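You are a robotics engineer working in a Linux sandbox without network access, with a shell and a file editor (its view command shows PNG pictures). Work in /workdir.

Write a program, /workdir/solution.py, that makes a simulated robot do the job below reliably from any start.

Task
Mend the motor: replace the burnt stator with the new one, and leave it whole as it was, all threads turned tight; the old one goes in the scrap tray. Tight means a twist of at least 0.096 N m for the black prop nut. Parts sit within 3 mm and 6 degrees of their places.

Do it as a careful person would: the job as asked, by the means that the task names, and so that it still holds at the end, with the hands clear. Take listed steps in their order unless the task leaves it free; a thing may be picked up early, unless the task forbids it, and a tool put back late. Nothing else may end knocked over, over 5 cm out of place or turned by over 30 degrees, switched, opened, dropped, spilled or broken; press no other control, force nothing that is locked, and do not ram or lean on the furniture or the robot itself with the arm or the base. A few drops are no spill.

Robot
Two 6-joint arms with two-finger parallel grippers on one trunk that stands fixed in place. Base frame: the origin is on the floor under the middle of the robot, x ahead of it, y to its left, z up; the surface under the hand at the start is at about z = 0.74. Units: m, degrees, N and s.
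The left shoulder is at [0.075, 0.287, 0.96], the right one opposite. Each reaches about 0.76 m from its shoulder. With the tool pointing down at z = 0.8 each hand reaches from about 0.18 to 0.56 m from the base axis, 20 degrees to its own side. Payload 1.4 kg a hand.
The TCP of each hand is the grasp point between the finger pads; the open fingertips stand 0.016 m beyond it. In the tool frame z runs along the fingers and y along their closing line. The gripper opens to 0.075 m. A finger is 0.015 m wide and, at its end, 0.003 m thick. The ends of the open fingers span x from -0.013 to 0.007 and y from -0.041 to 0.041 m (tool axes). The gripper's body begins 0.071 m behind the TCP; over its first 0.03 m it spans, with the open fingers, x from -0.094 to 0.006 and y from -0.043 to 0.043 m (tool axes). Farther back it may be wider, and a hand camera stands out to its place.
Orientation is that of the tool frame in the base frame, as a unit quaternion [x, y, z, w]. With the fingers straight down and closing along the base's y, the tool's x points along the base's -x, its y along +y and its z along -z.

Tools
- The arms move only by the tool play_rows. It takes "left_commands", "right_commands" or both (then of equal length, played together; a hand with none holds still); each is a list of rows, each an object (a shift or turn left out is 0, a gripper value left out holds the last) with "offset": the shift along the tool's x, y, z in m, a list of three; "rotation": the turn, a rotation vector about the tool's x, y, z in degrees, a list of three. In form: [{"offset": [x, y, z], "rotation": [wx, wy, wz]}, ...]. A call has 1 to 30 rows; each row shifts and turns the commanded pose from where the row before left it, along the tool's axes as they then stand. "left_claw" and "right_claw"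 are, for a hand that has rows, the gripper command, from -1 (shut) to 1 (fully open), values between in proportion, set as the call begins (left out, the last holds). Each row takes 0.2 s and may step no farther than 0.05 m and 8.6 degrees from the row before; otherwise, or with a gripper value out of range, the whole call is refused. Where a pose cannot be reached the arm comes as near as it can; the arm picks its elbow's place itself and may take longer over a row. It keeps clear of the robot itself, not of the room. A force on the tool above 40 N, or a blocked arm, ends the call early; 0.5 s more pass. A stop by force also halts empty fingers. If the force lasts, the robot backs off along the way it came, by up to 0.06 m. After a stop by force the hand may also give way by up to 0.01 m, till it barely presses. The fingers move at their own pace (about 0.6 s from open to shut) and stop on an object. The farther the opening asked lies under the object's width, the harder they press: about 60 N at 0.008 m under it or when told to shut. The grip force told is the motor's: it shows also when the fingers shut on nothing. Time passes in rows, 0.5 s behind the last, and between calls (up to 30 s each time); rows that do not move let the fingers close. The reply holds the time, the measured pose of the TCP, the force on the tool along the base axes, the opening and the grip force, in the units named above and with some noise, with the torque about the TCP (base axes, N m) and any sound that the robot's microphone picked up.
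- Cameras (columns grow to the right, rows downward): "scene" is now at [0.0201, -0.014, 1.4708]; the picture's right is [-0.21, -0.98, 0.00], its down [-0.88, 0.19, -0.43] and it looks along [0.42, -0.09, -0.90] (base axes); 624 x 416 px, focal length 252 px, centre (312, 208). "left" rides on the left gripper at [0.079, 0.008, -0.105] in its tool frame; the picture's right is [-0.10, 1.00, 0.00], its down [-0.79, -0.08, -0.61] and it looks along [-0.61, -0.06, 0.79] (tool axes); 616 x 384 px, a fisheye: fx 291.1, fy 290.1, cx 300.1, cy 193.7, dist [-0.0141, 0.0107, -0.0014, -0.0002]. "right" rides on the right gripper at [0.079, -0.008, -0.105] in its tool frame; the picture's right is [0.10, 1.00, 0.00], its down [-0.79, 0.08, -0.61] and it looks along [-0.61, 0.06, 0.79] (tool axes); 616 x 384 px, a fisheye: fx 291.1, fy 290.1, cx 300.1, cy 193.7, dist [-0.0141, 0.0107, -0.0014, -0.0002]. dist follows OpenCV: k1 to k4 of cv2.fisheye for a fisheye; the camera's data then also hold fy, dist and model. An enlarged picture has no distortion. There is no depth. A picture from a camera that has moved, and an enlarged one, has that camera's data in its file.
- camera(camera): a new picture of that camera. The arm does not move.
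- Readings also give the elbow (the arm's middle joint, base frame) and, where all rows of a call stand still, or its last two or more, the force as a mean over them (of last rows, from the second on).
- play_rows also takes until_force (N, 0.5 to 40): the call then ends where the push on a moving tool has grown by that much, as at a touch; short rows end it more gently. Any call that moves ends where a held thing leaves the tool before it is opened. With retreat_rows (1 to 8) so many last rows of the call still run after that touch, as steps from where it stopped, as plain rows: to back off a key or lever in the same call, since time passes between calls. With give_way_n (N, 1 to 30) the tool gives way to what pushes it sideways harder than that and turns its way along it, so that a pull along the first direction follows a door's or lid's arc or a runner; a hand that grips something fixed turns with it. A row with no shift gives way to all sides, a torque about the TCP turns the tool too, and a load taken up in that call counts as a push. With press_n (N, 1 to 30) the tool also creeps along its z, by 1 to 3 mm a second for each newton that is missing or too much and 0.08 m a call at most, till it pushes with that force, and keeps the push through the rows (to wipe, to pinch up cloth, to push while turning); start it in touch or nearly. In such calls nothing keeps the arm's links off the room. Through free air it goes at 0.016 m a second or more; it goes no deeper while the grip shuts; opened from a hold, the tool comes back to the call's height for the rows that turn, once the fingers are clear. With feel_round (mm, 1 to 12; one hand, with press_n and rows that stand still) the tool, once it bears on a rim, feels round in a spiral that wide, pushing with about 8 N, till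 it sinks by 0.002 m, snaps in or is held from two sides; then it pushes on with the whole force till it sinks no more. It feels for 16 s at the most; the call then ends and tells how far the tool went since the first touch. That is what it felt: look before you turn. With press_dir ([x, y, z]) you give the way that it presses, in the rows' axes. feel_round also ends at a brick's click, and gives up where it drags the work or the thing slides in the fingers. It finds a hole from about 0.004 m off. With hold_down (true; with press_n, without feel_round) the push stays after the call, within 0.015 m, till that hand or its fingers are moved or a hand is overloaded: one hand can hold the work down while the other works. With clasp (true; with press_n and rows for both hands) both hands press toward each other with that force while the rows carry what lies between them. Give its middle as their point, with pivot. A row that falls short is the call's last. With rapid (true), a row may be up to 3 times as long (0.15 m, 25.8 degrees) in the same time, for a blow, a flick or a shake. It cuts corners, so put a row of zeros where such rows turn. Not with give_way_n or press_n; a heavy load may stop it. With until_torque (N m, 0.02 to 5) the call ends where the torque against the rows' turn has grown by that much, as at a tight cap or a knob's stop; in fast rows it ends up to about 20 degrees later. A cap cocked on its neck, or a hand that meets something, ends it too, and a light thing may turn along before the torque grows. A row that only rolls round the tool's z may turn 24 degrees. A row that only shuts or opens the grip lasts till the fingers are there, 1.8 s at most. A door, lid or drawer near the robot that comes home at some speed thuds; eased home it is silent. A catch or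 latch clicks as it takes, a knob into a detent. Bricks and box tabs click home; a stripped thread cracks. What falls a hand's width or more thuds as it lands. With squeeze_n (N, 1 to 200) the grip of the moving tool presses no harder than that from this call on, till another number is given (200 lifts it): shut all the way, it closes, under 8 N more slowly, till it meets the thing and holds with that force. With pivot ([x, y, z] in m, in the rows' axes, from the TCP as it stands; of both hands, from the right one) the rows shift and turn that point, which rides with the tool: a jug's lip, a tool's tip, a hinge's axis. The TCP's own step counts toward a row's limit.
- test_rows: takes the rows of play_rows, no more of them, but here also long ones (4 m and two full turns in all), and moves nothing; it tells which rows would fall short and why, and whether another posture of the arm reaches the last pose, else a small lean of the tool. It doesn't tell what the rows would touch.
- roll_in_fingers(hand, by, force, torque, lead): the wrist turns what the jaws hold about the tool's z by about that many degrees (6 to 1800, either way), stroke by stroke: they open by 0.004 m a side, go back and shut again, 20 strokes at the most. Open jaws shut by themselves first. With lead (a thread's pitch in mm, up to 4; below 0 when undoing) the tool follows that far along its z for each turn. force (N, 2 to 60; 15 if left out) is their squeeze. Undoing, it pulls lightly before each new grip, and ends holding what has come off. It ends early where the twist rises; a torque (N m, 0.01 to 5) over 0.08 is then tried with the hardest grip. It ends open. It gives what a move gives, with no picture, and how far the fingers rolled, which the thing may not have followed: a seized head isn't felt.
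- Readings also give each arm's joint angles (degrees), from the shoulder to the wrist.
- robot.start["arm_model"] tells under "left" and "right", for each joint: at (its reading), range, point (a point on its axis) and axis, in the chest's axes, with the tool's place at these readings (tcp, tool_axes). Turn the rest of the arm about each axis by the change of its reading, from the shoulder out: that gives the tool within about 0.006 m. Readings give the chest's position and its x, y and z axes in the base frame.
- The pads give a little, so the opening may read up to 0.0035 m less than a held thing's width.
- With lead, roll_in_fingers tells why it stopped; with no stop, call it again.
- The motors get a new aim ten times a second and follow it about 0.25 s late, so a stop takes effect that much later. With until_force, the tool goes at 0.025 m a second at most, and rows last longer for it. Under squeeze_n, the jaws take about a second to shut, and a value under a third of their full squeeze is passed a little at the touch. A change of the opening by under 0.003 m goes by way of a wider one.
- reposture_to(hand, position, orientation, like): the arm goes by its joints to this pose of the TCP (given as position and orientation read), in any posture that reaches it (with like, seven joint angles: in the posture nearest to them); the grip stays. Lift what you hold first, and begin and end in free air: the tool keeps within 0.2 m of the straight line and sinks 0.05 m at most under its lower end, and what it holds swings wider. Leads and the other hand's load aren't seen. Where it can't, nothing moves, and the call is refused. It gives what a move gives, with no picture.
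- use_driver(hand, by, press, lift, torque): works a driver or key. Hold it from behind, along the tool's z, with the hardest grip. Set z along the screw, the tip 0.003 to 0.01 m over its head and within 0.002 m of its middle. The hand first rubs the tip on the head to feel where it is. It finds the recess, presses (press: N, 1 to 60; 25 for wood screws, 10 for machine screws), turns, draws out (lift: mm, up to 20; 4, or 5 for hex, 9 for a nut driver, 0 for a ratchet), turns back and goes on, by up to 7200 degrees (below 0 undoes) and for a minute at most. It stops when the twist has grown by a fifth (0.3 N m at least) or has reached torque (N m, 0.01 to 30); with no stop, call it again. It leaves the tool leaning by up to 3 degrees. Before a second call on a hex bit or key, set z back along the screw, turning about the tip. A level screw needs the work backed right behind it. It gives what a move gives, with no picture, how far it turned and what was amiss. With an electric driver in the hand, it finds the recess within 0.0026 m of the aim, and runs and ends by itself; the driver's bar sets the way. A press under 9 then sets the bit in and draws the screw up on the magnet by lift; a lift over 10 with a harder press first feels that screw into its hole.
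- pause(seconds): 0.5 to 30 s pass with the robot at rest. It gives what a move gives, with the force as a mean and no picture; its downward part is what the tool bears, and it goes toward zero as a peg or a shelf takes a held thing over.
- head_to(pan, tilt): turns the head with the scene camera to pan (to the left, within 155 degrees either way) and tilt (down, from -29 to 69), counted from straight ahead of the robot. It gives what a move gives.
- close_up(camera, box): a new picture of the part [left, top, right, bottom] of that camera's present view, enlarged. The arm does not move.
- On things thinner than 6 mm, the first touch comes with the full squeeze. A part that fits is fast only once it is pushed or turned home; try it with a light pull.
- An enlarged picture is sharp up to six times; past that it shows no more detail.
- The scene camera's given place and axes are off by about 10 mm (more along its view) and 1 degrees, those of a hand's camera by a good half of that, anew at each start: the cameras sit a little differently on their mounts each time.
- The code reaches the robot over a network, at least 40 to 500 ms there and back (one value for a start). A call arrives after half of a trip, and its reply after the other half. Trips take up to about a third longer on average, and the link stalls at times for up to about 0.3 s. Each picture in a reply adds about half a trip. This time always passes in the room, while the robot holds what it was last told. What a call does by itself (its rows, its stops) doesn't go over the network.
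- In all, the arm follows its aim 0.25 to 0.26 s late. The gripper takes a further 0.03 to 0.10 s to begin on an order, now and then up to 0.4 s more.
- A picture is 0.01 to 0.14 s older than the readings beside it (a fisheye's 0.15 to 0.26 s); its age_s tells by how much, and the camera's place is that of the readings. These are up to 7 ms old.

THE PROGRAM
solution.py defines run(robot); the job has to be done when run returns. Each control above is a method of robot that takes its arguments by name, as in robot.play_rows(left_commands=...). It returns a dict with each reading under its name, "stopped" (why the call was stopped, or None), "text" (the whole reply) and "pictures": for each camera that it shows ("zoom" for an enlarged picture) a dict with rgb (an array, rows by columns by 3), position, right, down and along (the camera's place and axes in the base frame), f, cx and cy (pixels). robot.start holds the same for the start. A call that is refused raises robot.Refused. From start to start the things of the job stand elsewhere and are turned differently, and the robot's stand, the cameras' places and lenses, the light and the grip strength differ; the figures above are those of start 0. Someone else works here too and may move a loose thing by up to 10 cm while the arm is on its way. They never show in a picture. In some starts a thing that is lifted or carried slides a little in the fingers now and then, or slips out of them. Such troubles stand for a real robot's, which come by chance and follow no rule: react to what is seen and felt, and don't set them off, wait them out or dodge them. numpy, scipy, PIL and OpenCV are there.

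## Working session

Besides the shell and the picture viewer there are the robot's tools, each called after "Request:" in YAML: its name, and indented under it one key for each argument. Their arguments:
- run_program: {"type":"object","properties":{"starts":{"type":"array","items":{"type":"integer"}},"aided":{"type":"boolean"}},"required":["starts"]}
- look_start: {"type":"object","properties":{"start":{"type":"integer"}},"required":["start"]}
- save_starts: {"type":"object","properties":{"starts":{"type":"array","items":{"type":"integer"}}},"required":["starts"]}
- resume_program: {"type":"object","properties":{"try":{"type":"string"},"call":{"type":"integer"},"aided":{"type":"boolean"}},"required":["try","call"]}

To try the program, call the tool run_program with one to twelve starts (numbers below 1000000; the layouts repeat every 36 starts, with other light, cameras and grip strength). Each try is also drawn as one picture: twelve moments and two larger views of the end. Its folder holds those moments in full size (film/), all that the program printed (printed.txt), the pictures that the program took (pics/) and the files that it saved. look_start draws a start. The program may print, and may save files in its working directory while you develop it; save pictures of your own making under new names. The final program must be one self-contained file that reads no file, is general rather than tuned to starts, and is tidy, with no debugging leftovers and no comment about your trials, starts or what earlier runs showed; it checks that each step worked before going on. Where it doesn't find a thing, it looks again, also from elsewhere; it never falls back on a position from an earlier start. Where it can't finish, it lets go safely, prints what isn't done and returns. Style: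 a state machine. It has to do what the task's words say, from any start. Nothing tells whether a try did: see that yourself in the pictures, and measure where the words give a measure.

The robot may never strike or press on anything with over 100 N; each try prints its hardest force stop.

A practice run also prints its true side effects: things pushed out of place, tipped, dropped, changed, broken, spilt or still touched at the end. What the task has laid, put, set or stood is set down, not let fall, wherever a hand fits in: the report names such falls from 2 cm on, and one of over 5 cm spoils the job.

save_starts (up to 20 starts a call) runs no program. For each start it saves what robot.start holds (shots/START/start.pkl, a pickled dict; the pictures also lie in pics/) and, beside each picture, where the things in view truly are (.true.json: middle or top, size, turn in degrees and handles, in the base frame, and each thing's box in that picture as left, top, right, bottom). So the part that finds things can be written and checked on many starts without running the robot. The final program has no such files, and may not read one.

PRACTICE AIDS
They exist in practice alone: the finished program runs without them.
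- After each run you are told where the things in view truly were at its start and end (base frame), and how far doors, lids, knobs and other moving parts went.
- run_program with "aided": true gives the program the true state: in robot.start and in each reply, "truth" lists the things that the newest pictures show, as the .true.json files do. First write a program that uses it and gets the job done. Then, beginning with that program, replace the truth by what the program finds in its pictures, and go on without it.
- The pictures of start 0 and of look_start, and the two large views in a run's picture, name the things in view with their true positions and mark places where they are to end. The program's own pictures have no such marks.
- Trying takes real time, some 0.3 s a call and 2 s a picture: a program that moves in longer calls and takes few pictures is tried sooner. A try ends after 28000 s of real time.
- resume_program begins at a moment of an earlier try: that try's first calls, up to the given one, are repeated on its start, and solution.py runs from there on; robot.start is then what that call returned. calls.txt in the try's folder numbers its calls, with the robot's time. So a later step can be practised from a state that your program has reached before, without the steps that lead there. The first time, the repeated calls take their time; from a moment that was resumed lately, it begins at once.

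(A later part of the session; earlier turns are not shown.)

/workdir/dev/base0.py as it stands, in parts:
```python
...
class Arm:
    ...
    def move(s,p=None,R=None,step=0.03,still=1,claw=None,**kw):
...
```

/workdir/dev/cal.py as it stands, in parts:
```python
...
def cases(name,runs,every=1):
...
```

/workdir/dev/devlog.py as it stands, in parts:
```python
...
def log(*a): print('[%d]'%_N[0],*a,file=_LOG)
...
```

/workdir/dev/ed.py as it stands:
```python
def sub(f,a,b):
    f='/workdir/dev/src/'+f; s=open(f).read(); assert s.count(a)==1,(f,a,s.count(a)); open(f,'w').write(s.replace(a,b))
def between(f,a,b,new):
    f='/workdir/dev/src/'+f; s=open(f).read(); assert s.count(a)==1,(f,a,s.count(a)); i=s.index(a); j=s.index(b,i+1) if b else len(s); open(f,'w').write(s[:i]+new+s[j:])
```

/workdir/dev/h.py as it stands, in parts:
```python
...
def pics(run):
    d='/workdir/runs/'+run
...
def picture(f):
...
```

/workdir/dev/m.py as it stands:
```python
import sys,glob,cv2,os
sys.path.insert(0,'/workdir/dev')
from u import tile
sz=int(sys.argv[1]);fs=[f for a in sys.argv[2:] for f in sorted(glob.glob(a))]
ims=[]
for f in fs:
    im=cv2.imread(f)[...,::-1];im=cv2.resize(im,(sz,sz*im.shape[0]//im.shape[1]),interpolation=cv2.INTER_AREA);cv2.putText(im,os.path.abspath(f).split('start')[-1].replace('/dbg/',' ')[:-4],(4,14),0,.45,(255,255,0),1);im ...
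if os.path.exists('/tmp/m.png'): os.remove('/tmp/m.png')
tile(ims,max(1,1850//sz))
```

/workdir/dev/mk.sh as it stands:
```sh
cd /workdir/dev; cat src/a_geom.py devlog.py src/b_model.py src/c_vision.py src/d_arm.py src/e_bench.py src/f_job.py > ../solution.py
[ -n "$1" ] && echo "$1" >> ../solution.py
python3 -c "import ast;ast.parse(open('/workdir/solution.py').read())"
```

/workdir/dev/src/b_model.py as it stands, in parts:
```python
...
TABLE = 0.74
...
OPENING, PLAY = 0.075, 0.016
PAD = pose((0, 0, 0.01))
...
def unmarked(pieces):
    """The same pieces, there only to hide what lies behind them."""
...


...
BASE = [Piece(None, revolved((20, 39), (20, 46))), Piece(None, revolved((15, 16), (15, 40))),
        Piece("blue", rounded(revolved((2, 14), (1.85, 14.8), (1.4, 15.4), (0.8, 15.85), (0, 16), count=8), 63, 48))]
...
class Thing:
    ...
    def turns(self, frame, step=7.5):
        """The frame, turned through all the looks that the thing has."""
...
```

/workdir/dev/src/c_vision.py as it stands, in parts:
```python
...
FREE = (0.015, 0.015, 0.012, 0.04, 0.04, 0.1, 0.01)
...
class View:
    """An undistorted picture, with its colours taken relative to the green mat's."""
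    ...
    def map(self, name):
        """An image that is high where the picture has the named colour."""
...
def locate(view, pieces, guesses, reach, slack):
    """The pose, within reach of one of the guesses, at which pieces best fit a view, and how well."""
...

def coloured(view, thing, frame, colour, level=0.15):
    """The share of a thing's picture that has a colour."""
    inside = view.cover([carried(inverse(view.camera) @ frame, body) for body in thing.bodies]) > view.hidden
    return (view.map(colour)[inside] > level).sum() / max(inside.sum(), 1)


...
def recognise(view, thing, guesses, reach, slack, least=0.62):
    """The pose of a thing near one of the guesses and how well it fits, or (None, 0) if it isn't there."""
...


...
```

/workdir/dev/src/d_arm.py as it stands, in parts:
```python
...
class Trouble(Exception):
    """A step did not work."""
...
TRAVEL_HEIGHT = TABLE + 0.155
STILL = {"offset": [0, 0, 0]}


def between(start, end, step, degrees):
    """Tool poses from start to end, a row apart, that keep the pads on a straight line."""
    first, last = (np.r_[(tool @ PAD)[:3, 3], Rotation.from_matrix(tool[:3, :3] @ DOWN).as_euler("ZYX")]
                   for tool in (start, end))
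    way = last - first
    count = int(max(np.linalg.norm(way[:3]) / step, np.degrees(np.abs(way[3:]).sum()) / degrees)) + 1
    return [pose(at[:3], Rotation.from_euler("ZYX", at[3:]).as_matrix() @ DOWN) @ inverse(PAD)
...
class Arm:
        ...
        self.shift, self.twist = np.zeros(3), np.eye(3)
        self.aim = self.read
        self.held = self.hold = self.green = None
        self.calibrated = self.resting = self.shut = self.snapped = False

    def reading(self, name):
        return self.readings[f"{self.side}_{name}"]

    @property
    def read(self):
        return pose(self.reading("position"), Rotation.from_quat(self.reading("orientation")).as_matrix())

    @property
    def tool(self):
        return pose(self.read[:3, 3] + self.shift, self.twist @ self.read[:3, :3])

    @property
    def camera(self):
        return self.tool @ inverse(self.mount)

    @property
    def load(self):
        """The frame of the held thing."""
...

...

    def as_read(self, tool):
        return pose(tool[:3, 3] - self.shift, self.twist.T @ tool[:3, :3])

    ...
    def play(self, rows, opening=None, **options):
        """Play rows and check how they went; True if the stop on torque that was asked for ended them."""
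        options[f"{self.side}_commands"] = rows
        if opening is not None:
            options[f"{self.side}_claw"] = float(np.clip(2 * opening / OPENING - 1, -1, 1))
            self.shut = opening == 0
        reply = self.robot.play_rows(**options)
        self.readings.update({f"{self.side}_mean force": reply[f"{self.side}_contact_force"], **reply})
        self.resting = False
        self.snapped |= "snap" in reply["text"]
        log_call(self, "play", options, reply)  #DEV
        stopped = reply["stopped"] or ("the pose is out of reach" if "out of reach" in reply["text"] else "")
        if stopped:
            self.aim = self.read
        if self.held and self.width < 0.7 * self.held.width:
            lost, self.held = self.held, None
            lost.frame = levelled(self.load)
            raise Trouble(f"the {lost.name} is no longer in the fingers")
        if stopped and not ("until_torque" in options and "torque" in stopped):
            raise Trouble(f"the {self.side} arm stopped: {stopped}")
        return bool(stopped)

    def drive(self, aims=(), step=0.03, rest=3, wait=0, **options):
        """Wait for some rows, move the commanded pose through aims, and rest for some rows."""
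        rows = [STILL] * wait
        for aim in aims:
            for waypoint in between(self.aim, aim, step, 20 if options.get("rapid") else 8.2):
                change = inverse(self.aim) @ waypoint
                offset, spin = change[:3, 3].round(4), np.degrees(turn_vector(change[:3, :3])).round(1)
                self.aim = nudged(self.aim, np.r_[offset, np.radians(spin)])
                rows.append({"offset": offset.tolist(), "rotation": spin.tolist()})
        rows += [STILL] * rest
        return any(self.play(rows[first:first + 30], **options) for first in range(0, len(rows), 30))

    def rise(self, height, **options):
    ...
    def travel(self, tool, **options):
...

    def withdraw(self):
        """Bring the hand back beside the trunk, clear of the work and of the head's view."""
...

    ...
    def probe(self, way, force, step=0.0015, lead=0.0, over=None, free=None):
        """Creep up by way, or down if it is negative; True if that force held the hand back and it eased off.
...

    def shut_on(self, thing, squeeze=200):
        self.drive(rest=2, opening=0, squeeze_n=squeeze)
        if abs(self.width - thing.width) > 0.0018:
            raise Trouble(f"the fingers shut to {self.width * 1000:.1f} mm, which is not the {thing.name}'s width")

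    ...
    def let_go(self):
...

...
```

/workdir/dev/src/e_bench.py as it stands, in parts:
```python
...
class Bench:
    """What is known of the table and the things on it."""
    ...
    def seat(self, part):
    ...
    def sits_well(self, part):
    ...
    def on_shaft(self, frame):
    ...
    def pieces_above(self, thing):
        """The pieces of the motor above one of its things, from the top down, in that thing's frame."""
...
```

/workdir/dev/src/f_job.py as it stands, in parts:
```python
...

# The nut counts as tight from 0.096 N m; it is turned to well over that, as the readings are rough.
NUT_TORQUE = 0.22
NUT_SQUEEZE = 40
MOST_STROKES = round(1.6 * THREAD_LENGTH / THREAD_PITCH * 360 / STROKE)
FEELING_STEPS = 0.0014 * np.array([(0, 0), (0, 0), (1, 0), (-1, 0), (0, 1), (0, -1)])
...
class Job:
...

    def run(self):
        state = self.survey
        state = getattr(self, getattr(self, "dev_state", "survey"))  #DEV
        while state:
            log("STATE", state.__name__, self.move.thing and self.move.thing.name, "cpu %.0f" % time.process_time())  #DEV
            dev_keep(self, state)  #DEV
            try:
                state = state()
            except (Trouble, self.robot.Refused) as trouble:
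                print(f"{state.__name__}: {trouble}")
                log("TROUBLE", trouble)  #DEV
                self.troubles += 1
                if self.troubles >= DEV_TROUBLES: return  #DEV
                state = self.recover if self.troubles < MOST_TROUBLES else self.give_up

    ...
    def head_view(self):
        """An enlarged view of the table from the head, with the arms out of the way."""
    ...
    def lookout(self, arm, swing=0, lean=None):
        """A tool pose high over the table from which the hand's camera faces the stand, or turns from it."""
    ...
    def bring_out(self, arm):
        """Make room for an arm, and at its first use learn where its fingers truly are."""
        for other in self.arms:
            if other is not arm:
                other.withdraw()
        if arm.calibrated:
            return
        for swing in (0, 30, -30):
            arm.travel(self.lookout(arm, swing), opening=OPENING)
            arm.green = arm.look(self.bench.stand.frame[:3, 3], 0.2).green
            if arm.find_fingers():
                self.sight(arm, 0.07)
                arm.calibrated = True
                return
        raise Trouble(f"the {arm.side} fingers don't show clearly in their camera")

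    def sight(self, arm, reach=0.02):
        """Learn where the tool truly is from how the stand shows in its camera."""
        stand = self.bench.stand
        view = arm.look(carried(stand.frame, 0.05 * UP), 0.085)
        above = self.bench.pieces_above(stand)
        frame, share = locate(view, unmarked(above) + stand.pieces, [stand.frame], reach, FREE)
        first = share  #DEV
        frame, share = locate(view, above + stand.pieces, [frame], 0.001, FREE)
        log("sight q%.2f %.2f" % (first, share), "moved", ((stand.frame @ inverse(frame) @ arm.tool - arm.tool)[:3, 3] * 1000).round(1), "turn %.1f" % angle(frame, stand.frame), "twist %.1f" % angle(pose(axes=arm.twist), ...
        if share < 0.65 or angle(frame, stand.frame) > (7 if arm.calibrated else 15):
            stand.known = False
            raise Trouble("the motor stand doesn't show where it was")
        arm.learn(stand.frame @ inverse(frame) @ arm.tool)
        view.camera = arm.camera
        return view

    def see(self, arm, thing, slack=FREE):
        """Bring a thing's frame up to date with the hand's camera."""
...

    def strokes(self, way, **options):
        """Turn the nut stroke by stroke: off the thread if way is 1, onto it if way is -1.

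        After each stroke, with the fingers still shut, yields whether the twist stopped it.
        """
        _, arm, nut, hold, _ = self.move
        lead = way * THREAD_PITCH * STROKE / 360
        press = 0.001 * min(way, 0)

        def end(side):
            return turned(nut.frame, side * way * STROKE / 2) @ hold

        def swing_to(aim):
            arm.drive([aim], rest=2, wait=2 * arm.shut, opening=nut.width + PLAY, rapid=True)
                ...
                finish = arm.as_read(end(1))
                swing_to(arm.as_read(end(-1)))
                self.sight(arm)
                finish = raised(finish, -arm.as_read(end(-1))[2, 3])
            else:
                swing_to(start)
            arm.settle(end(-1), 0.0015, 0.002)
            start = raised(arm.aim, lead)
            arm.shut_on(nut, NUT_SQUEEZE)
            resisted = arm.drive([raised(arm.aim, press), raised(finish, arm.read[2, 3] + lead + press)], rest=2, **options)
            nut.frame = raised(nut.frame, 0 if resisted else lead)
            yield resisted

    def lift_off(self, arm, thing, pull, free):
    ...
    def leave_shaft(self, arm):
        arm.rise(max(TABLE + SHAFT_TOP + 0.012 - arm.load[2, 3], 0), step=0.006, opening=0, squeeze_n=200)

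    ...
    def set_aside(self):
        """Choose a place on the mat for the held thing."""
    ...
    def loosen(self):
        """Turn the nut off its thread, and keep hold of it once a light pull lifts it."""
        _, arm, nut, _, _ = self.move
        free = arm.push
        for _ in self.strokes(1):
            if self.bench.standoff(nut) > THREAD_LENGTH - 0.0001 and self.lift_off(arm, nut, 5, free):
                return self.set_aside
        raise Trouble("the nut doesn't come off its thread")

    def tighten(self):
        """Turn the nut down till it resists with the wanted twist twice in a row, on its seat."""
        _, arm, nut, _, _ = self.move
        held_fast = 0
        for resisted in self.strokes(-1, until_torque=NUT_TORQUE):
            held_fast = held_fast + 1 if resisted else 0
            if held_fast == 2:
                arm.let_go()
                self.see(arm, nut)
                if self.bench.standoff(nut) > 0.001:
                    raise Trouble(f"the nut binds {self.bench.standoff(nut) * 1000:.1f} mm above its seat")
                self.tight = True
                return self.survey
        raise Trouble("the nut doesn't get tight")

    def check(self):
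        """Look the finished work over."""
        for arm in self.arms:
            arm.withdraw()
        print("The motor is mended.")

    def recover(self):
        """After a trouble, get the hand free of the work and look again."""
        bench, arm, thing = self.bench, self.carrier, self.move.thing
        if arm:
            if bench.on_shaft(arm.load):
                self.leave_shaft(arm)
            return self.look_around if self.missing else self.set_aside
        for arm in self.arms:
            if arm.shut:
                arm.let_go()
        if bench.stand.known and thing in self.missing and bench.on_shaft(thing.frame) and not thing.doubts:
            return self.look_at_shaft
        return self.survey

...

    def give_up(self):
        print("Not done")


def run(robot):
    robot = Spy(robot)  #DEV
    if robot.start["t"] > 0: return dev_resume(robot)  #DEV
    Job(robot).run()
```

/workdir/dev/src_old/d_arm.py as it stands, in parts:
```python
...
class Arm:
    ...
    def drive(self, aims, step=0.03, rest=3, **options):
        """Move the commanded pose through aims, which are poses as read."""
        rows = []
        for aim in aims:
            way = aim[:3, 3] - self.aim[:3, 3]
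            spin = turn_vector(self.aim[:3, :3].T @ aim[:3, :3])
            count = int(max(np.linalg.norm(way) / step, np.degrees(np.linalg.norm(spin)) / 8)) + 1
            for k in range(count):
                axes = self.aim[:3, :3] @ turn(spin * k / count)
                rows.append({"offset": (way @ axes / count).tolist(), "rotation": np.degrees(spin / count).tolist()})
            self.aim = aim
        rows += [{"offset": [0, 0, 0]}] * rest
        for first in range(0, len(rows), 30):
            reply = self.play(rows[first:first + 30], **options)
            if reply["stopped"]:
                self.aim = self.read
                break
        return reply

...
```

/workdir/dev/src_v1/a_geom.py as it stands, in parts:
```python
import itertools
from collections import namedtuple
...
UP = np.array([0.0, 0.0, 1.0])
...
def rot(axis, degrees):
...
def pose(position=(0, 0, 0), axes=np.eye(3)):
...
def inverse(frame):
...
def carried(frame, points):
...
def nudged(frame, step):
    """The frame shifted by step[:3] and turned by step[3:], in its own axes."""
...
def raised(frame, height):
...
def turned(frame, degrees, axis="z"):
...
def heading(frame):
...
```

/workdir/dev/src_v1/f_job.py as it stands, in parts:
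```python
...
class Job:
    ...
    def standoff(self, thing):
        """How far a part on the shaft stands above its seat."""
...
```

```bash
cd /workdir/runs; for s in 5 8; do echo == $s; grep -E "SPIN|squeeze_n|WIGGLE" 025_start$s/log.txt | sed -E 's/^ \.([0-9]+).*squeeze_n.: ([0-9]+).*/\n--sq \2:/; s/^\[[0-9]+\] SPIN aim //; s/read //; s/Tz //; s/ None//' | tr '\n' ';' | sed 's/;;/\n/g'; echo; done; tail -50 025_start5/log.txt | cut -c1-250; tail -5 025_start8/log.txt | cut -c1-400
```

```text
== 5
;--sq 200:
--sq 200:
--sq 40:;20.1 20.1 0.03 -132.0 35.2;21.1 20.2 -0.01 -132.0 35.6;22.1 20.6 -0.09 -132.0 34.9;23.1 21.3 -0.17 -132.0 35.4;24.1 22.5 -0.15 -131.0 35.9;25.1 23.3 -0.18 -130.0 35.3;26.1 24.1 -0.23 -130.0 35.6;27.1 25.2 -0.20 -129.0 35.4;28.1 26.1 -0.17 -128.0 35.3;32.1 30.5 -0.18 -124.0 35.5;36.1 34.5 -0.13 -121.0 35.7;40.1 38.6 -0.11 -117.0 35.5;44.1 42.6 -0.11 -113.0 35.5;48.1 46.7 -0.11 -109.0 35.2;52.1 51.1 -0.06 -105.0 35.3;56.1 54.9 -0.06 -101.0 35.7;60.1 59.3 -0.03 -97.0 35.5;64.1 63.1 0.00 -93.0 35.8;68.1 67.3 -0.07 -89.0 35.3;64.1 64.8 0.06 -91.0 35.3;60.1 60.6 0.03 -95.0 35.6;56.1 56.6 0.03 -99.0 35.9;52.1 52.7 0.04 -103.0 35.7;48.1 49.0 0.06 -107.0 35.7;44.1 44.9 0.10 -111.0 35.5;40.1 41.1 0.07 -115.0 35.9;36.1 37.4 0.14 -118.0 36.0;32.1 33.5 0.17 -122.0 35.5;28.1 29.9 0.18 -125.0 35.9;27.1 28.6 0.17 -126.0 35.6;26.1 27.5 0.21 -127.0 35.6;25.1 26.4 0.18 -128.0 36.0;24.1 25.6 0.20 -128.0 35.4;23.1 24.3 0.18 -129.0 35.2;22.1 23.5 0.20 -130.0 35.6;21.1 22.1 0.16 -131.0 35.6;20.1 21.3 0.19 -132.0 35.1;19.1 20.5 0.17 -132.0 35.9;18.1 19.9 0.32 -132.0 35.9;17.1 18.9 0.28 -132.0 35.4;16.1 17.9 0.26 -132.0 36.5;15.1 16.5 0.20 -132.0 34.9;15.1 15.4 0.00 -132.0 0.2
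--sq 40:;15.1 15.4 0.03 -132.0 34.9;16.1 15.6 -0.02 -132.0 35.6;17.1 15.7 -0.12 -132.0 35.0;18.1 16.2 -0.16 -132.0 35.4;19.1 17.0 -0.22 -131.0 35.7;20.1 18.3 -0.20 -130.0 35.7;21.1 19.5 -0.16 -129.0 35.3;22.1 20.5 -0.15 -129.0 34.9;23.1 21.5 -0.19 -128.0 35.3;53.1 52.1 -0.05 -98.0 35.6;83.1 82.3 -0.03 -97.0 0.0
--sq 10:;83.1 82.5 -0.06 -97.0 12.9;33.2 34.0 0.09 -118.0 11.3;28.2 29.3 0.09 -118.0 11.6;28.2 28.7 0.01 -117.0 0.1
--sq 40:;28.2 28.5 0.00 -117.0 35.3;29.2 28.6 -0.02 -117.0 35.7;30.2 28.8 -0.12 -117.0 35.4;31.2 29.6 -0.09 -117.0 35.0;32.2 30.9 -0.10 -116.0 35.5;33.2 31.8 -0.08 -115.0 35.7;34.2 32.9 -0.07 -114.0 35.1;53.2 52.4 -0.04 -94.0 35.0;83.2 82.6 0.00 -94.0 0.1
--sq 15:;83.2 83.0 -0.07 -94.0 15.2;33.3 34.3 0.10 -120.0 14.2;28.3 29.5 0.07 -120.0 14.6;28.3 28.8 -0.03 -120.0 0.0
--sq 40:;28.3 28.7 0.09 -120.0 35.7;29.3 28.9 -0.03 -120.0 35.1;30.3 29.1 -0.07 -120.0 34.7;31.3 29.8 -0.15 -120.0 35.0;32.3 30.4 -0.12 -119.0 35.1;33.3 32.0 -0.09 -118.0 34.9;34.3 32.5 -0.08 -117.0 35.1;53.3 52.4 -0.01 -98.0 35.8;83.3 82.5 -0.02 -98.0 0.1
--sq 20:;83.3 82.9 -0.01 -98.0 16.6;33.4 34.9 0.13 -122.0 16.8;28.4 29.7 0.10 -123.0 16.6;28.4 28.7 0.02 -123.0 0.0
--sq 40:;28.4 28.6 -0.01 -123.0 35.4;29.4 28.6 -0.01 -123.0 34.3;30.4 28.9 -0.12 -123.0 35.4;31.4 29.8 -0.18 -122.0 35.3;32.4 31.0 -0.15 -121.0 35.6;33.4 31.9 -0.11 -120.0 35.3;34.4 33.0 -0.15 -119.0 35.3;53.4 52.3 -0.09 -100.0 35.3;[153] WIGGLE [-2.1  0.7 -0.8  0.   0.6 -0.5] [ 0.7  0.2  0.   0.5 -0.5  0.3] [-0.7  0.5 -0.4  0.3  0.  -0.1];[156] WIGGLE [-1.9  0.2 -0.6  0.   0.6 -0.4] [ 1.1  0.3  0.5  0.5 -0.5  0.6] [-0.4  0.2 -0.   0.3  0.   0.1];[159] WIGGLE [-1.4  0.2 -1.5 -0.1  0.6 -0.5] [ 0.8  0.  -0.3  0.4 -0.3  0.3] [-0.3  0.1 -0.9  0.1  0.2 -0.1];
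== 8
;--sq 200:
--sq 200:
--sq 40:;28.0 27.6 -0.01 -136.0 36.7;29.0 27.8 -0.12 -136.0 36.3;30.0 28.2 -0.18 -136.0 36.5;31.0 29.0 -0.21 -135.0 37.2;32.0 30.6 -0.18 -134.0 36.1;33.0 31.4 -0.19 -133.0 37.0;34.0 32.3 -0.23 -132.0 35.8;35.0 33.1 -0.19 -132.0 36.8;36.0 34.0 -0.18 -131.0 36.7;40.0 38.1 -0.14 -127.0 36.6;44.0 42.3 -0.16 -123.0 36.7;48.0 46.4 -0.16 -119.0 36.6;52.0 50.7 -0.11 -115.0 37.1;56.0 54.6 -0.10 -111.0 36.9;60.0 58.9 -0.06 -107.0 37.2;64.0 63.1 -0.03 -103.0 37.2;68.0 67.0 -0.03 -99.0 36.8;72.0 71.1 -0.02 -95.0 37.1;76.1 74.8 -0.05 -91.0 37.0;72.0 73.0 0.01 -93.0 36.9;68.0 68.9 0.05 -97.0 37.0;64.0 65.0 0.07 -101.0 37.3;60.0 60.9 0.03 -105.0 36.4;56.0 57.0 0.08 -109.0 37.0;52.0 53.4 0.11 -112.0 37.1;48.0 49.7 0.09 -116.0 36.9;44.0 45.7 0.15 -120.0 36.9;40.0 41.4 0.14 -124.0 36.9;36.0 37.7 0.16 -127.0 36.4;35.0 36.7 0.14 -128.0 36.8;34.0 35.7 0.16 -128.0 36.6;33.0 35.0 0.18 -129.0 36.5;32.0 33.8 0.20 -130.0 36.1;31.0 33.1 0.17 -131.0 36.6;30.0 31.8 0.16 -132.0 35.9;29.0 31.1 0.19 -132.0 36.4;28.0 29.9 0.17 -133.0 36.9;27.0 29.0 0.19 -134.0 36.3;26.0 27.9 0.19 -135.0 36.8;25.0 27.0 0.17 -135.0 36.2;24.0 26.0 0.22 -136.0 36.6;23.0 25.4 0.29 -136.0 36.8;23.0 23.4 0.02 -136.0 0.1
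--sq 40:;23.0 23.4 0.04 -136.0 36.7;24.0 23.8 -0.04 -136.0 36.2;25.0 23.9 -0.13 -136.0 36.2;26.0 24.2 -0.17 -136.0 36.5;27.0 25.0 -0.18 -135.0 36.2;28.0 26.4 -0.19 -134.0 36.0;29.0 27.4 -0.16 -133.0 36.6;30.0 28.3 -0.16 -133.0 36.6;31.0 29.2 -0.19 -132.0 36.5;61.0 59.9 -0.06 -101.0 37.0;91.1 90.4 -0.04 -100.0 0.0
--sq 10:;91.1 90.4 -0.02 -100.0 12.6;41.1 42.3 0.06 -118.0 10.7;36.1 37.4 0.11 -118.0 11.4;36.1 36.5 0.00 -118.0 0.1
--sq 40:;36.1 36.6 0.05 -118.0 36.3;37.1 36.7 -0.01 -118.0 36.3;38.1 37.1 -0.11 -117.0 36.4;39.1 37.9 -0.14 -117.0 36.4;40.1 38.8 -0.08 -116.0 36.7;41.1 39.8 -0.11 -116.0 36.2;42.1 40.7 -0.09 -115.0 36.4;61.1 59.9 -0.06 -96.0 36.7;91.1 90.4 -0.03 -96.0 0.1
--sq 15:;91.1 90.5 -0.04 -96.0 12.0;41.1 42.2 0.04 -118.0 10.5;36.1 37.4 0.10 -118.0 11.0;36.1 36.8 0.03 -118.0 0.1
--sq 40:;36.1 36.8 0.00 -118.0 36.5;37.1 36.9 0.01 -118.0 36.2;38.1 37.3 -0.16 -118.0 36.8;39.1 37.9 -0.10 -117.0 35.6;40.1 38.6 -0.13 -117.0 36.3;41.1 39.9 -0.12 -116.0 36.4;42.1 40.7 -0.09 -115.0 36.6;61.1 59.9 0.01 -97.0 37.0;91.1 90.3 0.00 -96.0 0.1
--sq 20:;91.1 90.5 0.01 -97.0 16.4;41.1 42.3 0.05 -122.0 16.0;36.1 37.3 0.15 -124.0 16.2;36.1 36.8 0.02 -124.0 0.1
--sq 40:;36.1 36.7 -0.01 -124.0 36.6;37.1 36.9 -0.04 -124.0 36.3;38.1 37.0 -0.08 -124.0 37.3;39.1 37.7 -0.13 -124.0 36.4;40.1 38.7 -0.10 -123.0 36.4;41.1 39.8 -0.18 -122.0 36.2;42.1 40.3 -0.12 -122.0 36.6;61.1 60.1 -0.05 -102.0 36.7;
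 .153 r 7  t 234.4 p [ 350.8 -170.5  925. ] lag [0.7 0.2 0. ] [ 0.5 -0.5  0.3] F [-1.5, -0.98, -0.4] Tz 0.01 w 38.9 0.1 
[153] WIGGLE [-2.1  0.7 -0.8  0.   0.6 -0.5] [ 0.7  0.2  0.   0.5 -0.5  0.3] [-0.7  0.5 -0.4  0.3  0.  -0.1]
 .154 r 0  t 235.4 p [ 350.7 -170.2  925.1] lag [0.6 0.5 0.1] [ 0.5 -0.5  0.3] F [-1.5, -0.98, -0.4] Tz 0.01 w 38.9 0.0 
[154] t: 235.4
left_position: [0.2004, 0.2394, 1.0199]
left_orientation: [0.174, 0.985, 0.001, -0.001]
left_contact_force: [-0.7, 1.0, -0.2]
left_wrist_torque: [0.0, 0.0, 0.02]
left_gripper_width: 0.075
left_gripper_force: 0.0
left_joint angles: [22.6, -15.6, 0.0, 108.9, 86.8, 90.1, 2.7]
left_elbow: [0.0131, 0.32, 1.214]
right_position: [0.3447, -0.1668, 0.9358]
right_orientation: [-0.451, 0.892, -0.018, 0.02]
right_contact_force: [-0.6, -1.7, -0.3]
right_wrist_torque: [0.04, 0.01, 0.01]
right_gripper_width: 0.0389
right_gripper_force: 0.0
right_joint angles: [29.5, 16.5, 0.0, 95.6, 65.8, 92.2, -24.1]
right_elbow: [0.1431, -0.2531, 1.2129]
chest position: [0.0, 0.0, 0.9602]
chest axes: [[1.0, 0.0, 0.0], [0.0, 1.0, 0.0], [0.0, 0.0, 1.0]]
head pan, tilt: [-10.0, 61.2]
 .155 r 7  t 237.5 p [ 348.  -170.7  924.4] lag [-1.9  0.2 -0.6] [ 0.   0.6 -0.4] F [1.47, 0.71, -0.16] Tz -0.01 w 38.9 0.0 
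 .156 r 7  t 239.6 p [ 351.2 -170.5  925.5] lag [1.1 0.3 0.5] [ 0.5 -0.5  0.6] F [-1.33, -1.16, -0.34] Tz 0.01 w 38.9 0.0 
[156] WIGGLE [-1.9  0.2 -0.6  0.   0.6 -0.4] [ 1.1  0.3  0.5  0.5 -0.5  0.6] [-0.4  0.2 -0.   0.3  0.   0.1]
 .157 r 0  t 240.6 p [ 360.3 -169.4  925.7] lag [0.2 1.4 0.7] [ 0.6 -0.6  0. ] F [-1.33, -1.16, -0.34] Tz 0.0 w 38.9 0.1 
[157] t: 240.6
left_position: [0.2003, 0.2394, 1.0199]
left_orientation: [0.174, 0.985, 0.001, -0.001]
left_contact_force: [-0.7, -0.2, 0.2]
left_wrist_torque: [-0.03, 0.0, 0.01]
left_gripper_width: 0.075
left_gripper_force: 0.1
left_joint angles: [22.6, -15.6, 0.0, 108.9, 86.8, 90.1, 2.7]
left_elbow: [0.0131, 0.32, 1.214]
right_position: [0.3543, -0.166, 0.9364]
right_orientation: [-0.449, 0.893, -0.018, 0.021]
right_contact_force: [-1.6, -0.4, 0.2]
right_wrist_torque: [0.02, 0.01, 0.0]
right_gripper_width: 0.0389
right_gripper_force: 0.1
right_joint angles: [28.8, 18.3, 0.0, 93.1, 66.3, 92.2, -24.5]
right_elbow: [0.15, -0.25, 1.2111]
chest position: [0.0, 0.0, 0.9602]
chest axes: [[1.0, 0.0, 0.0], [0.0, 1.0, 0.0], [0.0, 0.0, 1.0]]
head pan, tilt: [-10.0, 61.2]
 .158 r 7  t 242.7 p [ 358.5 -170.8  923.5] lag [-1.4  0.2 -1.5] [-0.1  0.6 -0.5] F [1.29, 0.66, 0.25] Tz 0.01 w 38.9 0.0 
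 .159 r 7  t 244.8 p [ 360.8 -170.9  924.7] lag [ 0.8  0.  -0.3] [ 0.4 -0.3  0.3] F [-1.29, -0.76, -0.31] Tz 0.02 w 38.9 0.1 
[159] WIGGLE [-1.4  0.2 -1.5 -0.1  0.6 -0.5] [ 0.8  0.  -0.3  0.4 -0.3  0.3] [-0.3  0.1 -0.9  0.1  0.2 -0.1]
[159] TROUBLE the right arm stopped: the pose is out of reach
[159] STATE recover prop nut cpu 10
[159] STATE survey prop nut cpu 10
 .160 r 20  t 226.7 p [ 241.2 -349.9 1016.4] lag [31.  66.2  5.4] [-1.7  2.2 14.3] F [1.3, -0.1, 0.6] Tz -0.01 w 38.6 0.0 right hand out of reach, approached as far as the arm can: row 15 (row 15: joint 4 at its end (1 is at the shoulder); short by 0.028 m and 5.0 degrees)
[160] TROUBLE the right arm stopped: the pose is out of reach
```

```bash
cd /workdir/dev; cat > /tmp/e.py <<'EOF'
from ed import *
sub('d_arm.py','''        """Play rows and check how they went; True if the stop on torque that was asked for ended them."""''','''        """Play rows and check how they went."""''')
sub('d_arm.py','''        if stopped:
            self.aim = self.read
''','''        if stopped:
            self.stay()
''')
sub('d_arm.py','''        if stopped and not ("until_torque" in options and "torque" in stopped):
            raise Trouble(f"the {self.side} arm stopped: {stopped}")
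        return bool(stopped)
''','''        if stopped:
            raise Trouble(f"the {self.side} arm stopped: {stopped}")

    def stay(self):
        """Command the very pose that the tool has, since a stop leaves the commanded one in doubt."""
        self.aim = self.read
        try:
            self.readings.update(self.robot.reposture_to(hand=self.side, position=self.reading("position"),
                                                         orientation=self.reading("orientation"),
                                                         like=self.reading("joint angles")))
        except self.robot.Refused as refusal:
            print(f"the {self.side} arm goes on from where it stopped: {refusal}")
''')
sub('d_arm.py','''        return any(self.play(rows[first:first + 30], **options) for first in range(0, len(rows), 30))
''','''        for first in range(0, len(rows), 30):
            self.play(rows[first:first + 30], **options)
''')
sub('d_arm.py','''    def as_read(self, tool):''','''    @property
    def torque(self):
        return self.reading("wrist_torque")[2]

    def as_read(self, tool):''')
sub('f_job.py','''# The nut counts as tight from 0.096 N m; it is turned to well over that, as the readings are rough.
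NUT_TORQUE = 0.22
NUT_SQUEEZE = 40
''','''# The nut is run down with a light squeeze, under which the fingers slip once it is snug. It counts as
# tight from 0.096 N m, and is turned to well over that, as the joints' friction shows in the reading.
RUNNING_SQUEEZE = 30
SNUG_TORQUE, TIGHT_TORQUE, FULL_TORQUE = 0.11, 0.17, 0.26
''')
between('f_job.py','    def strokes(self','        _, arm, nut, hold, _ = self.move','''    def strokes(self, way, squeeze):
        """Turn the nut off the thread if way is 1, onto it if way is -1; yields after each stroke, still gripping."""
''')
sub('f_job.py','''            arm.shut_on(nut, NUT_SQUEEZE)
            resisted = arm.drive([raised(arm.aim, press), raised(finish, arm.read[2, 3] + lead + press)], rest=2, **options)
            nut.frame = raised(nut.frame, 0 if resisted else lead)
            yield resisted
''','''            arm.shut_on(nut, squeeze)
            arm.drive([raised(arm.aim, press), raised(finish, arm.read[2, 3] + lead + press)], rest=2)
            nut.frame = raised(nut.frame, lead)
            yield

    def twist_home(self, arm, nut):
        """Turn the snug nut on in small steps with the hardest grip; returns the twist at which it stood."""
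        arm.let_go()
        arm.drive([spun(arm.aim, 45)])
        arm.shut_on(nut)
        twists = []
        while len(twists) < 9 and max(twists, default=0) < FULL_TORQUE:
            arm.drive([spun(arm.aim, -5)], rest=2)
            twists.append(arm.torque)
        arm.let_go()
        log("twists", twists)  #DEV
        return max(twists[-2:])
''')
sub('f_job.py','self.strokes(1):','self.strokes(1, FULL_SQUEEZE):')
between('f_job.py','    def tighten(self','''        raise Trouble("the nut doesn't get tight")''','''    def tighten(self):
        """Run the nut down till it is snug, twist it home, and see that it stands on its seat."""
        _, arm, nut, _, _ = self.move
        for _ in self.strokes(-1, RUNNING_SQUEEZE):
            if arm.torque > SNUG_TORQUE and self.twist_home(arm, nut) > TIGHT_TORQUE:
                self.see(arm, nut)
                if self.bench.standoff(nut) > 0.001:
                    raise Trouble(f"the nut binds {self.bench.standoff(nut) * 1000:.1f} mm above its seat")
                self.tight = True
                return self.survey
''')
sub('d_arm.py','squeeze=200','squeeze=FULL_SQUEEZE')
sub('f_job.py','squeeze_n=200','squeeze_n=FULL_SQUEEZE')
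sub('d_arm.py','''STILL = {"offset": [0, 0, 0]}
''','''STILL = {"offset": [0, 0, 0]}
FULL_SQUEEZE = 200


def spun(tool, degrees):
    """A tool pose turned about the upright through its pads."""
    pads = (tool @ PAD)[:3, 3]
    return pose(pads, rot("z", degrees)) @ pose(-pads) @ tool
''')
EOF
PYTHONPATH=. python3 /tmp/e.py; sh mk.sh; grep -E "sight|TROUBLE|fingers" ../runs/024_start9/log.txt | head; ls ../runs/024_start9/dbg | head -20; python3 m.py 700 '../runs/024_start9/dbg/*sight*'
```

```text
[6] fingers right 1.0 [-5.6391  1.9983 -1.2692]
[7] sight q0.89 0.64 moved [-9.6 23.9  1.1] turn 3.0 twist 0.0
[7] TROUBLE the motor stand doesn't show where it was
[12] fingers right 0.99 [0.0137 0.0396 0.0146]
[13] sight q0.87 0.62 moved [-10.   24.9   1.3] turn 3.1 twist 0.0
[13] TROUBLE the motor stand doesn't show where it was
[18] fingers right 1.0 [0.0026 0.0018 0.0156]
[19] sight q0.88 0.61 moved [-9.4 25.3  2.9] turn 2.9 twist 0.0
[19] TROUBLE the motor stand doesn't show where it was
003_chart.pkl
003_motor_stand.jpg
003_new_stator.jpg
003_scrap_tray.jpg
006_fingers.jpg
007_sight.jpg
009_chart.pkl
009_motor_stand.jpg
012_fingers.jpg
013_sight.jpg
015_chart.pkl
015_motor_stand.jpg
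018_fingers.jpg
019_sight.jpg
```

View /tmp/m.png

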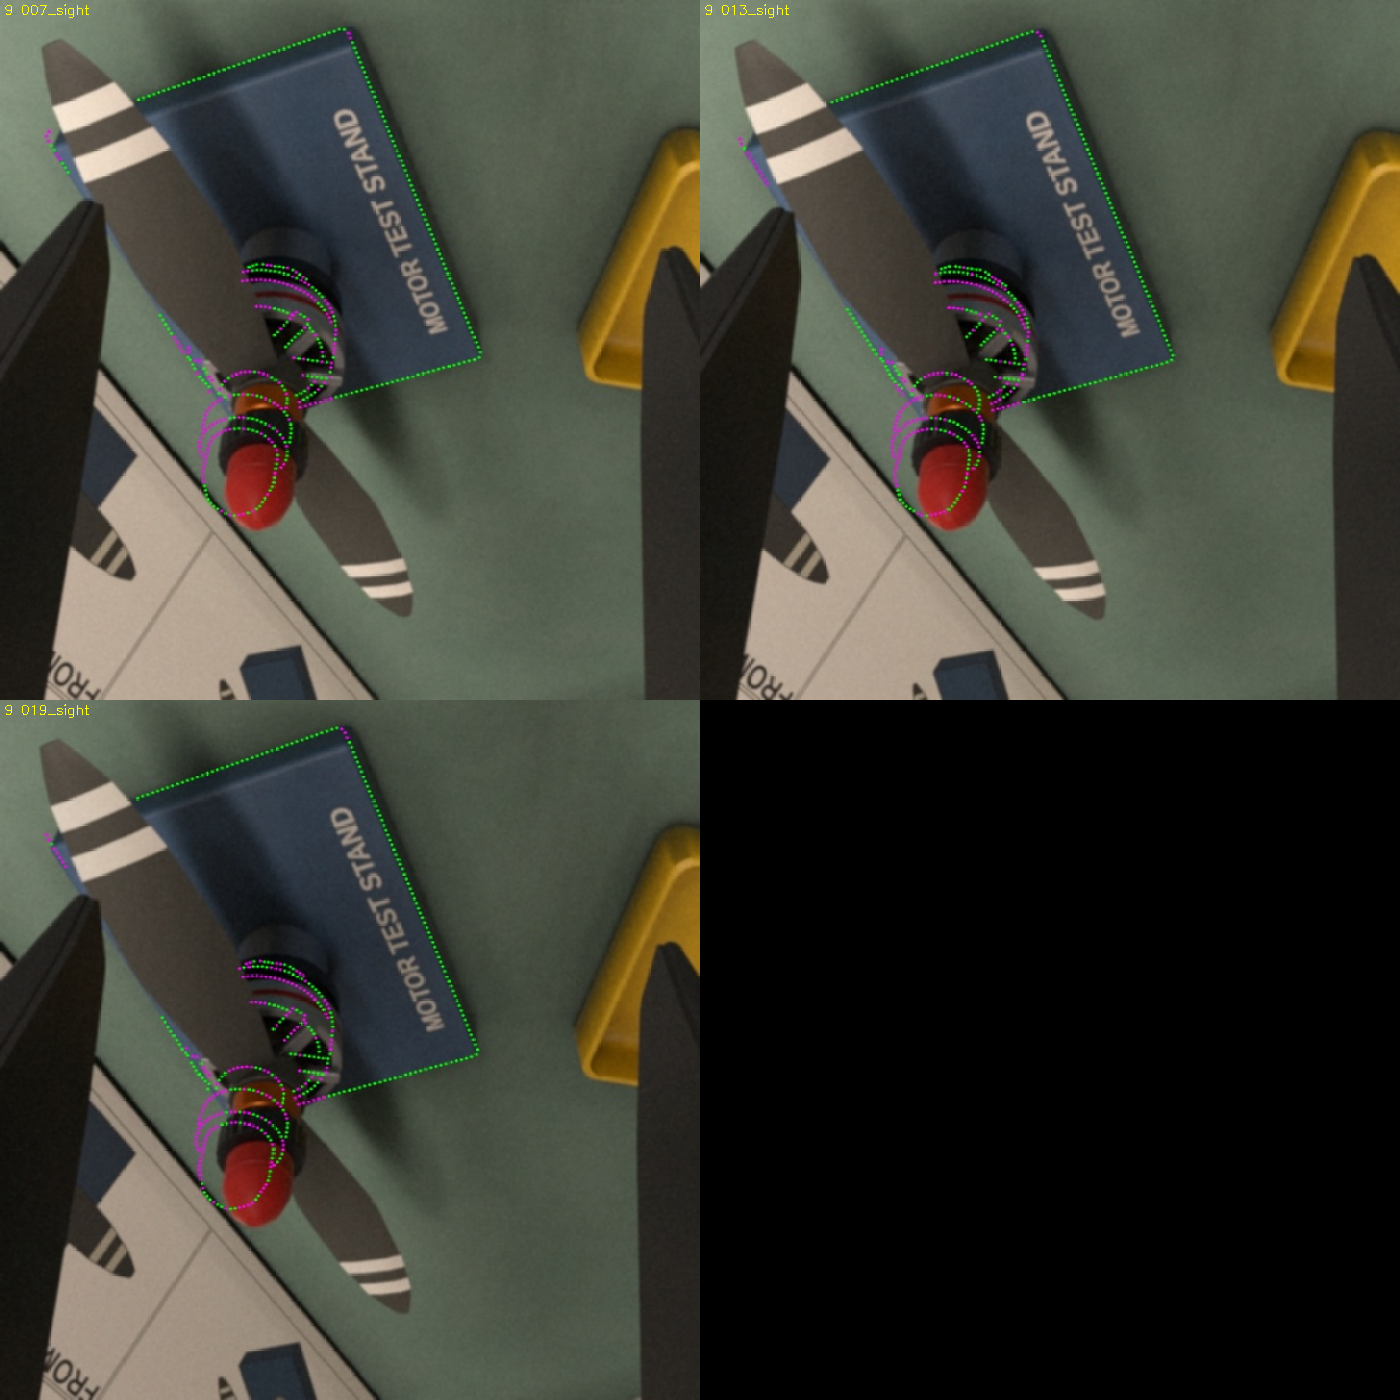

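```bash
cd /workdir/dev; nproc; cat >> h.py <<'EOF'
def new_cases(run,name=None):
    P=pics(run); f=open('/workdir/runs/%s/cases.pkl'%run,'rb')
    while True:
        try: n,nm,cam,green,hid,guesses,reach,slack,frame=pickle.load(f)
        except EOFError: return
        if name and nm!=name: continue
        def mk(n=n,cam=cam,green=green,hid=hid):
            v=View(picture(P[n]),green); v.camera=cam; v.hidden=cv2.imdecode(hid,0); return v
        yield n,nm,mk,guesses,reach,slack,frame
def bench_for(stand_frame,stack):
    b=Bench(); T={t.name:t for t in b.things}; b.stand.frame=stand_frame; b.stack=[]
    for nm,fr in stack: T[nm].frame=fr; b.stack.append(T[nm])
    return b
EOF
cat > s4.py <<'EOF'
from h import *
import time
from multiprocessing import Pool
cv2.setNumThreads(1)
def A(v,ab,g,reach):
    f,q=locate(v,unmarked(ab)+BASE,[g],reach,FREE); return locate(v,ab+BASE,[f],.001,FREE)
def B(v,ab,g,reach):
    f,q=locate(v,ab+BASE,[g],reach,FREE); return locate(v,ab+BASE,[f],.001,FREE)
def C(v,ab,g,reach):
    f,q=locate(v,unmarked(ab)+BASE,[g],reach,FREE)
    return max(locate(v,ab+BASE,[f],.008,FREE),locate(v,ab+BASE,[g],reach,FREE),key=lambda r:r[1])
def D(v,ab,g,reach):
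    f,q=C(v,ab,g,reach); return locate(v,ab+BASE,[f],.005,FREE)
def one(a):
    run,k=a; n,nm,mk,gs,reach,stack,fr=list(new_cases(run,'sight'))[k]
    v=mk(); b=bench_for(gs[0],stack); ab=b.pieces_above(b.stand); rng=np.random.default_rng(n)
    res=[]
    for t in range(4):
        s=(1 if reach>.03 else .35)*(t>0)
        g=v.camera@nudged(np.eye(4),rng.normal(size=6)*s*np.r_[.006,.006,.006,.03,.03,.03])@inverse(v.camera)@gs[0]
        res.append([F(v,ab,g,reach) for F in (A,B,C,D)])
    best=max((r for rr in res for r in rr),key=lambda r:r[1])
    top=lambda f:carried(f,.11*UP)
    return run,n,best[1],[[(round(r[1],2),round(1000*np.linalg.norm(top(r[0])-top(best[0])),1)) for r in rr] for rr in res]
if __name__=='__main__':
    jobs=[(r,k) for r in ('024_start5','024_start7','024_start8','024_start9') for k in range(len(list(new_cases(r,'sight')))) if k<3 or k%3==0]
    for run,n,q,res in Pool(4).map(one,jobs):
        print(run,n,'%.2f'%q,' | '.join(' '.join('%.2f/%.1f'%r[i] if r[i][1]>.5 else '.' for r in res) for i in range(4)))
EOF
time python3 s4.py
```

```text
2
024_start5 7 0.95 . . . . | . . . . | . . . . | . . . .
024_start5 9 0.98 . . . . | . . . . | . . . . | . . . .
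024_start5 12 0.98 . . . . | . . . . | . . . . | . . . .
024_start5 37 0.96 . . . . | . . . . | . . . . | . . . .
024_start5 45 0.95 . . . . | . . . . | . . . . | . . . .
024_start5 61 0.96 . . . . | . . . . | . . . . | . . . .
024_start5 100 0.97 . . . . | . 0.59/5.3 . . | . . . . | . . . .
024_start7 7 0.96 . . . 0.40/12.1 | 0.50/8.7 0.66/1.6 0.53/8.3 0.40/16.8 | . . . 0.66/1.0 | . . . 0.65/1.1
024_start7 9 0.97 . . . . | . . . . | . . . . | . . . .
024_start7 12 0.97 . . . . | . . . . | . . . . | . . . .
024_start7 37 0.96 . . . . | . . . . | . . . . | . . . .
024_start7 45 0.94 . . . . | . . . . | . . . . | . . . .
024_start7 64 0.93 . . . . | . . . . | . . . . | . . . .
024_start7 108 0.97 . . . . | . . . . | . . . . | . . . .
024_start8 7 0.93 . . . . | 0.48/8.9 . 0.53/8.1 0.43/9.4 | . . . . | . . . .
024_start8 13 0.97 . . . . | . . . . | . . . . | . . . .
024_start8 16 0.96 . . . . | . . . . | . . . . | . . . .
024_start8 44 0.96 . . . . | . . . . | . . . . | . . . .
024_start8 52 0.94 . . . . | . . . . | . . . . | . . . .
024_start8 71 0.93 . . . . | . . . . | . . . . | . . . .
024_start9 7 0.87 0.64/9.6 0.63/9.5 0.61/9.8 0.65/9.5 | 0.62/10.0 0.63/9.6 . 0.57/9.6 | . . . . | . . . .
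024_start9 13 0.87 0.62/9.6 0.64/9.5 0.62/10.0 0.28/28.6 | 0.58/10.7 0.54/13.1 0.62/10.0 0.36/16.9 | . . . 0.35/16.3 | . . . 0.55/11.8
024_start9 19 0.87 0.61/9.6 0.64/9.6 0.64/10.0 0.65/9.6 | 0.56/10.7 0.58/11.4 . 0.61/14.7 | . . . . | . . . .
real	1m7.112s
user	2m11.771s
sys	0m0.731s
```

```bash
cd /workdir/dev; cat > /tmp/e.py <<'EOF'
from ed import *
sub('c_vision.py','''def coloured(view''','''def locate_stand(view, above, guess, reach):
    """The stand's pose and how well it fits: found by its plate, then refined with the pieces above it."""
    best = (guess, 0)
    for height, yaw in itertools.product((0, 0.012, -0.012), (0, 4, -4)):
        plate, _ = locate(view, unmarked(above) + BASE, [raised(turned(guess, yaw), height)], reach, FREE)
        for near in (0.001, 0.01):
            best = max(best, locate(view, above + BASE, [plate], near, FREE), key=lambda result: result[1])
            if best[1] > 0.86:
                return best
    return best


def coloured(view''')
between('f_job.py','''        above = self.bench.pieces_above(stand)
''','''        log("sight''','''        frame, share = locate_stand(view, self.bench.pieces_above(stand), stand.frame, reach)
''')
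sub('f_job.py','''log("sight q%.2f %.2f" % (first, share)''','''log("sight q%.2f" % share''')
sub('f_job.py','''        for swing in (0, 30, -30):
            arm.travel''','''        for swing in np.roll((0, 30, -30), self.troubles):
            arm.travel''')
sub('f_job.py','share < 0.65 or angle','share < 0.72 or angle')
EOF
PYTHONPATH=. python3 /tmp/e.py; sh mk.sh; sed -i 's/for F in (A,B,C,D)/for F in (locate_stand,)/; s/for i in range(4)))/for i in range(1)))/; s/for t in range(4)/for t in range(12)/; s/if k<3 or k%3==0/if k<1 or r.endswith("9")/' s4.py; time python3 s4.py
```

```text
024_start5 7 0.95 . . . . . . . . . . . .
024_start7 7 0.96 . . . . . . . . . . . .
024_start8 7 0.93 . . . . . . . . . . . .
024_start9 7 0.88 . . . . . . . . . . . .
024_start9 13 0.87 . . . . . . . . . . . .
024_start9 19 0.87 . . . . . . . . . . . .
real	0m15.401s
user	0m27.252s
sys	0m0.332s
```

```bash
cd /workdir/dev; cat > /tmp/e.py <<'EOF'
from ed import *
between('f_job.py','    def check(self):','    def recover','''    def check(self):
        """Look the finished work over: the whole motor from the hand, the scrap tray from the head."""
        bench, arm = self.bench, self.main
        arm.travel(self.lookout(arm), opening=OPENING)
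        for part in (bench.propeller, bench.spinner):
            self.see(arm, part)
            log("standoff %.1f" % (1000 * bench.standoff(part)), "yaw %.1f" % heading(inverse(bench.seat(part)) @ part.frame))  #DEV
            if not bench.sits_well(part):
                raise Trouble(f"the {part.name} doesn't sit as it should")
        frame, _ = recognise(self.head_view(), bench.burnt, bench.burnt.turns(bench.burnt.frame), 0.02, FREE, 0.5)
        if frame is None:
            bench.burnt.known = False
            raise Trouble("the burnt stator doesn't show in the scrap tray")
        print("The motor is mended, and the burnt stator lies in the scrap tray.")

''')
between('f_job.py','    def give_up(self):','\ndef run(','''    def give_up(self):
        """Set down what is held, draw the hands back, and tell what isn't done."""
        bench, arm = self.bench, self.carrier
        if arm:
            with contextlib.suppress(Trouble, self.robot.Refused):
                if bench.on_shaft(arm.load):
                    self.leave_shaft(arm)
                self.set_aside()
                arm.travel(raised(self.move.goal, 0.03) @ arm.hold)
            with contextlib.suppress(Trouble, self.robot.Refused):
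                arm.probe(TABLE - 0.02 - arm.tips, 3, 0.002)
        for arm in self.arms:
            with contextlib.suppress(Trouble, self.robot.Refused):
                if arm.shut:
                    arm.let_go()
                arm.withdraw()
        for part in bench.mended:
            if part not in bench.stack:
                print(f"Not done: the {part.name} is not on the motor.")
        if bench.nut in bench.stack and bench.burnt not in bench.stack and not self.tight:
            print("Not done: the prop nut is not tight.")
        if not bench.scrapped:
            print("Not done: the burnt stator is not in the scrap tray.")
        print("The job was given up before its last check was passed.")

''')
sub('a_geom.py','import itertools','import contextlib\nimport itertools')
EOF
PYTHONPATH=. python3 /tmp/e.py; sh mk.sh 'DEV_TROUBLES=5'
```

```text
(no output)
```

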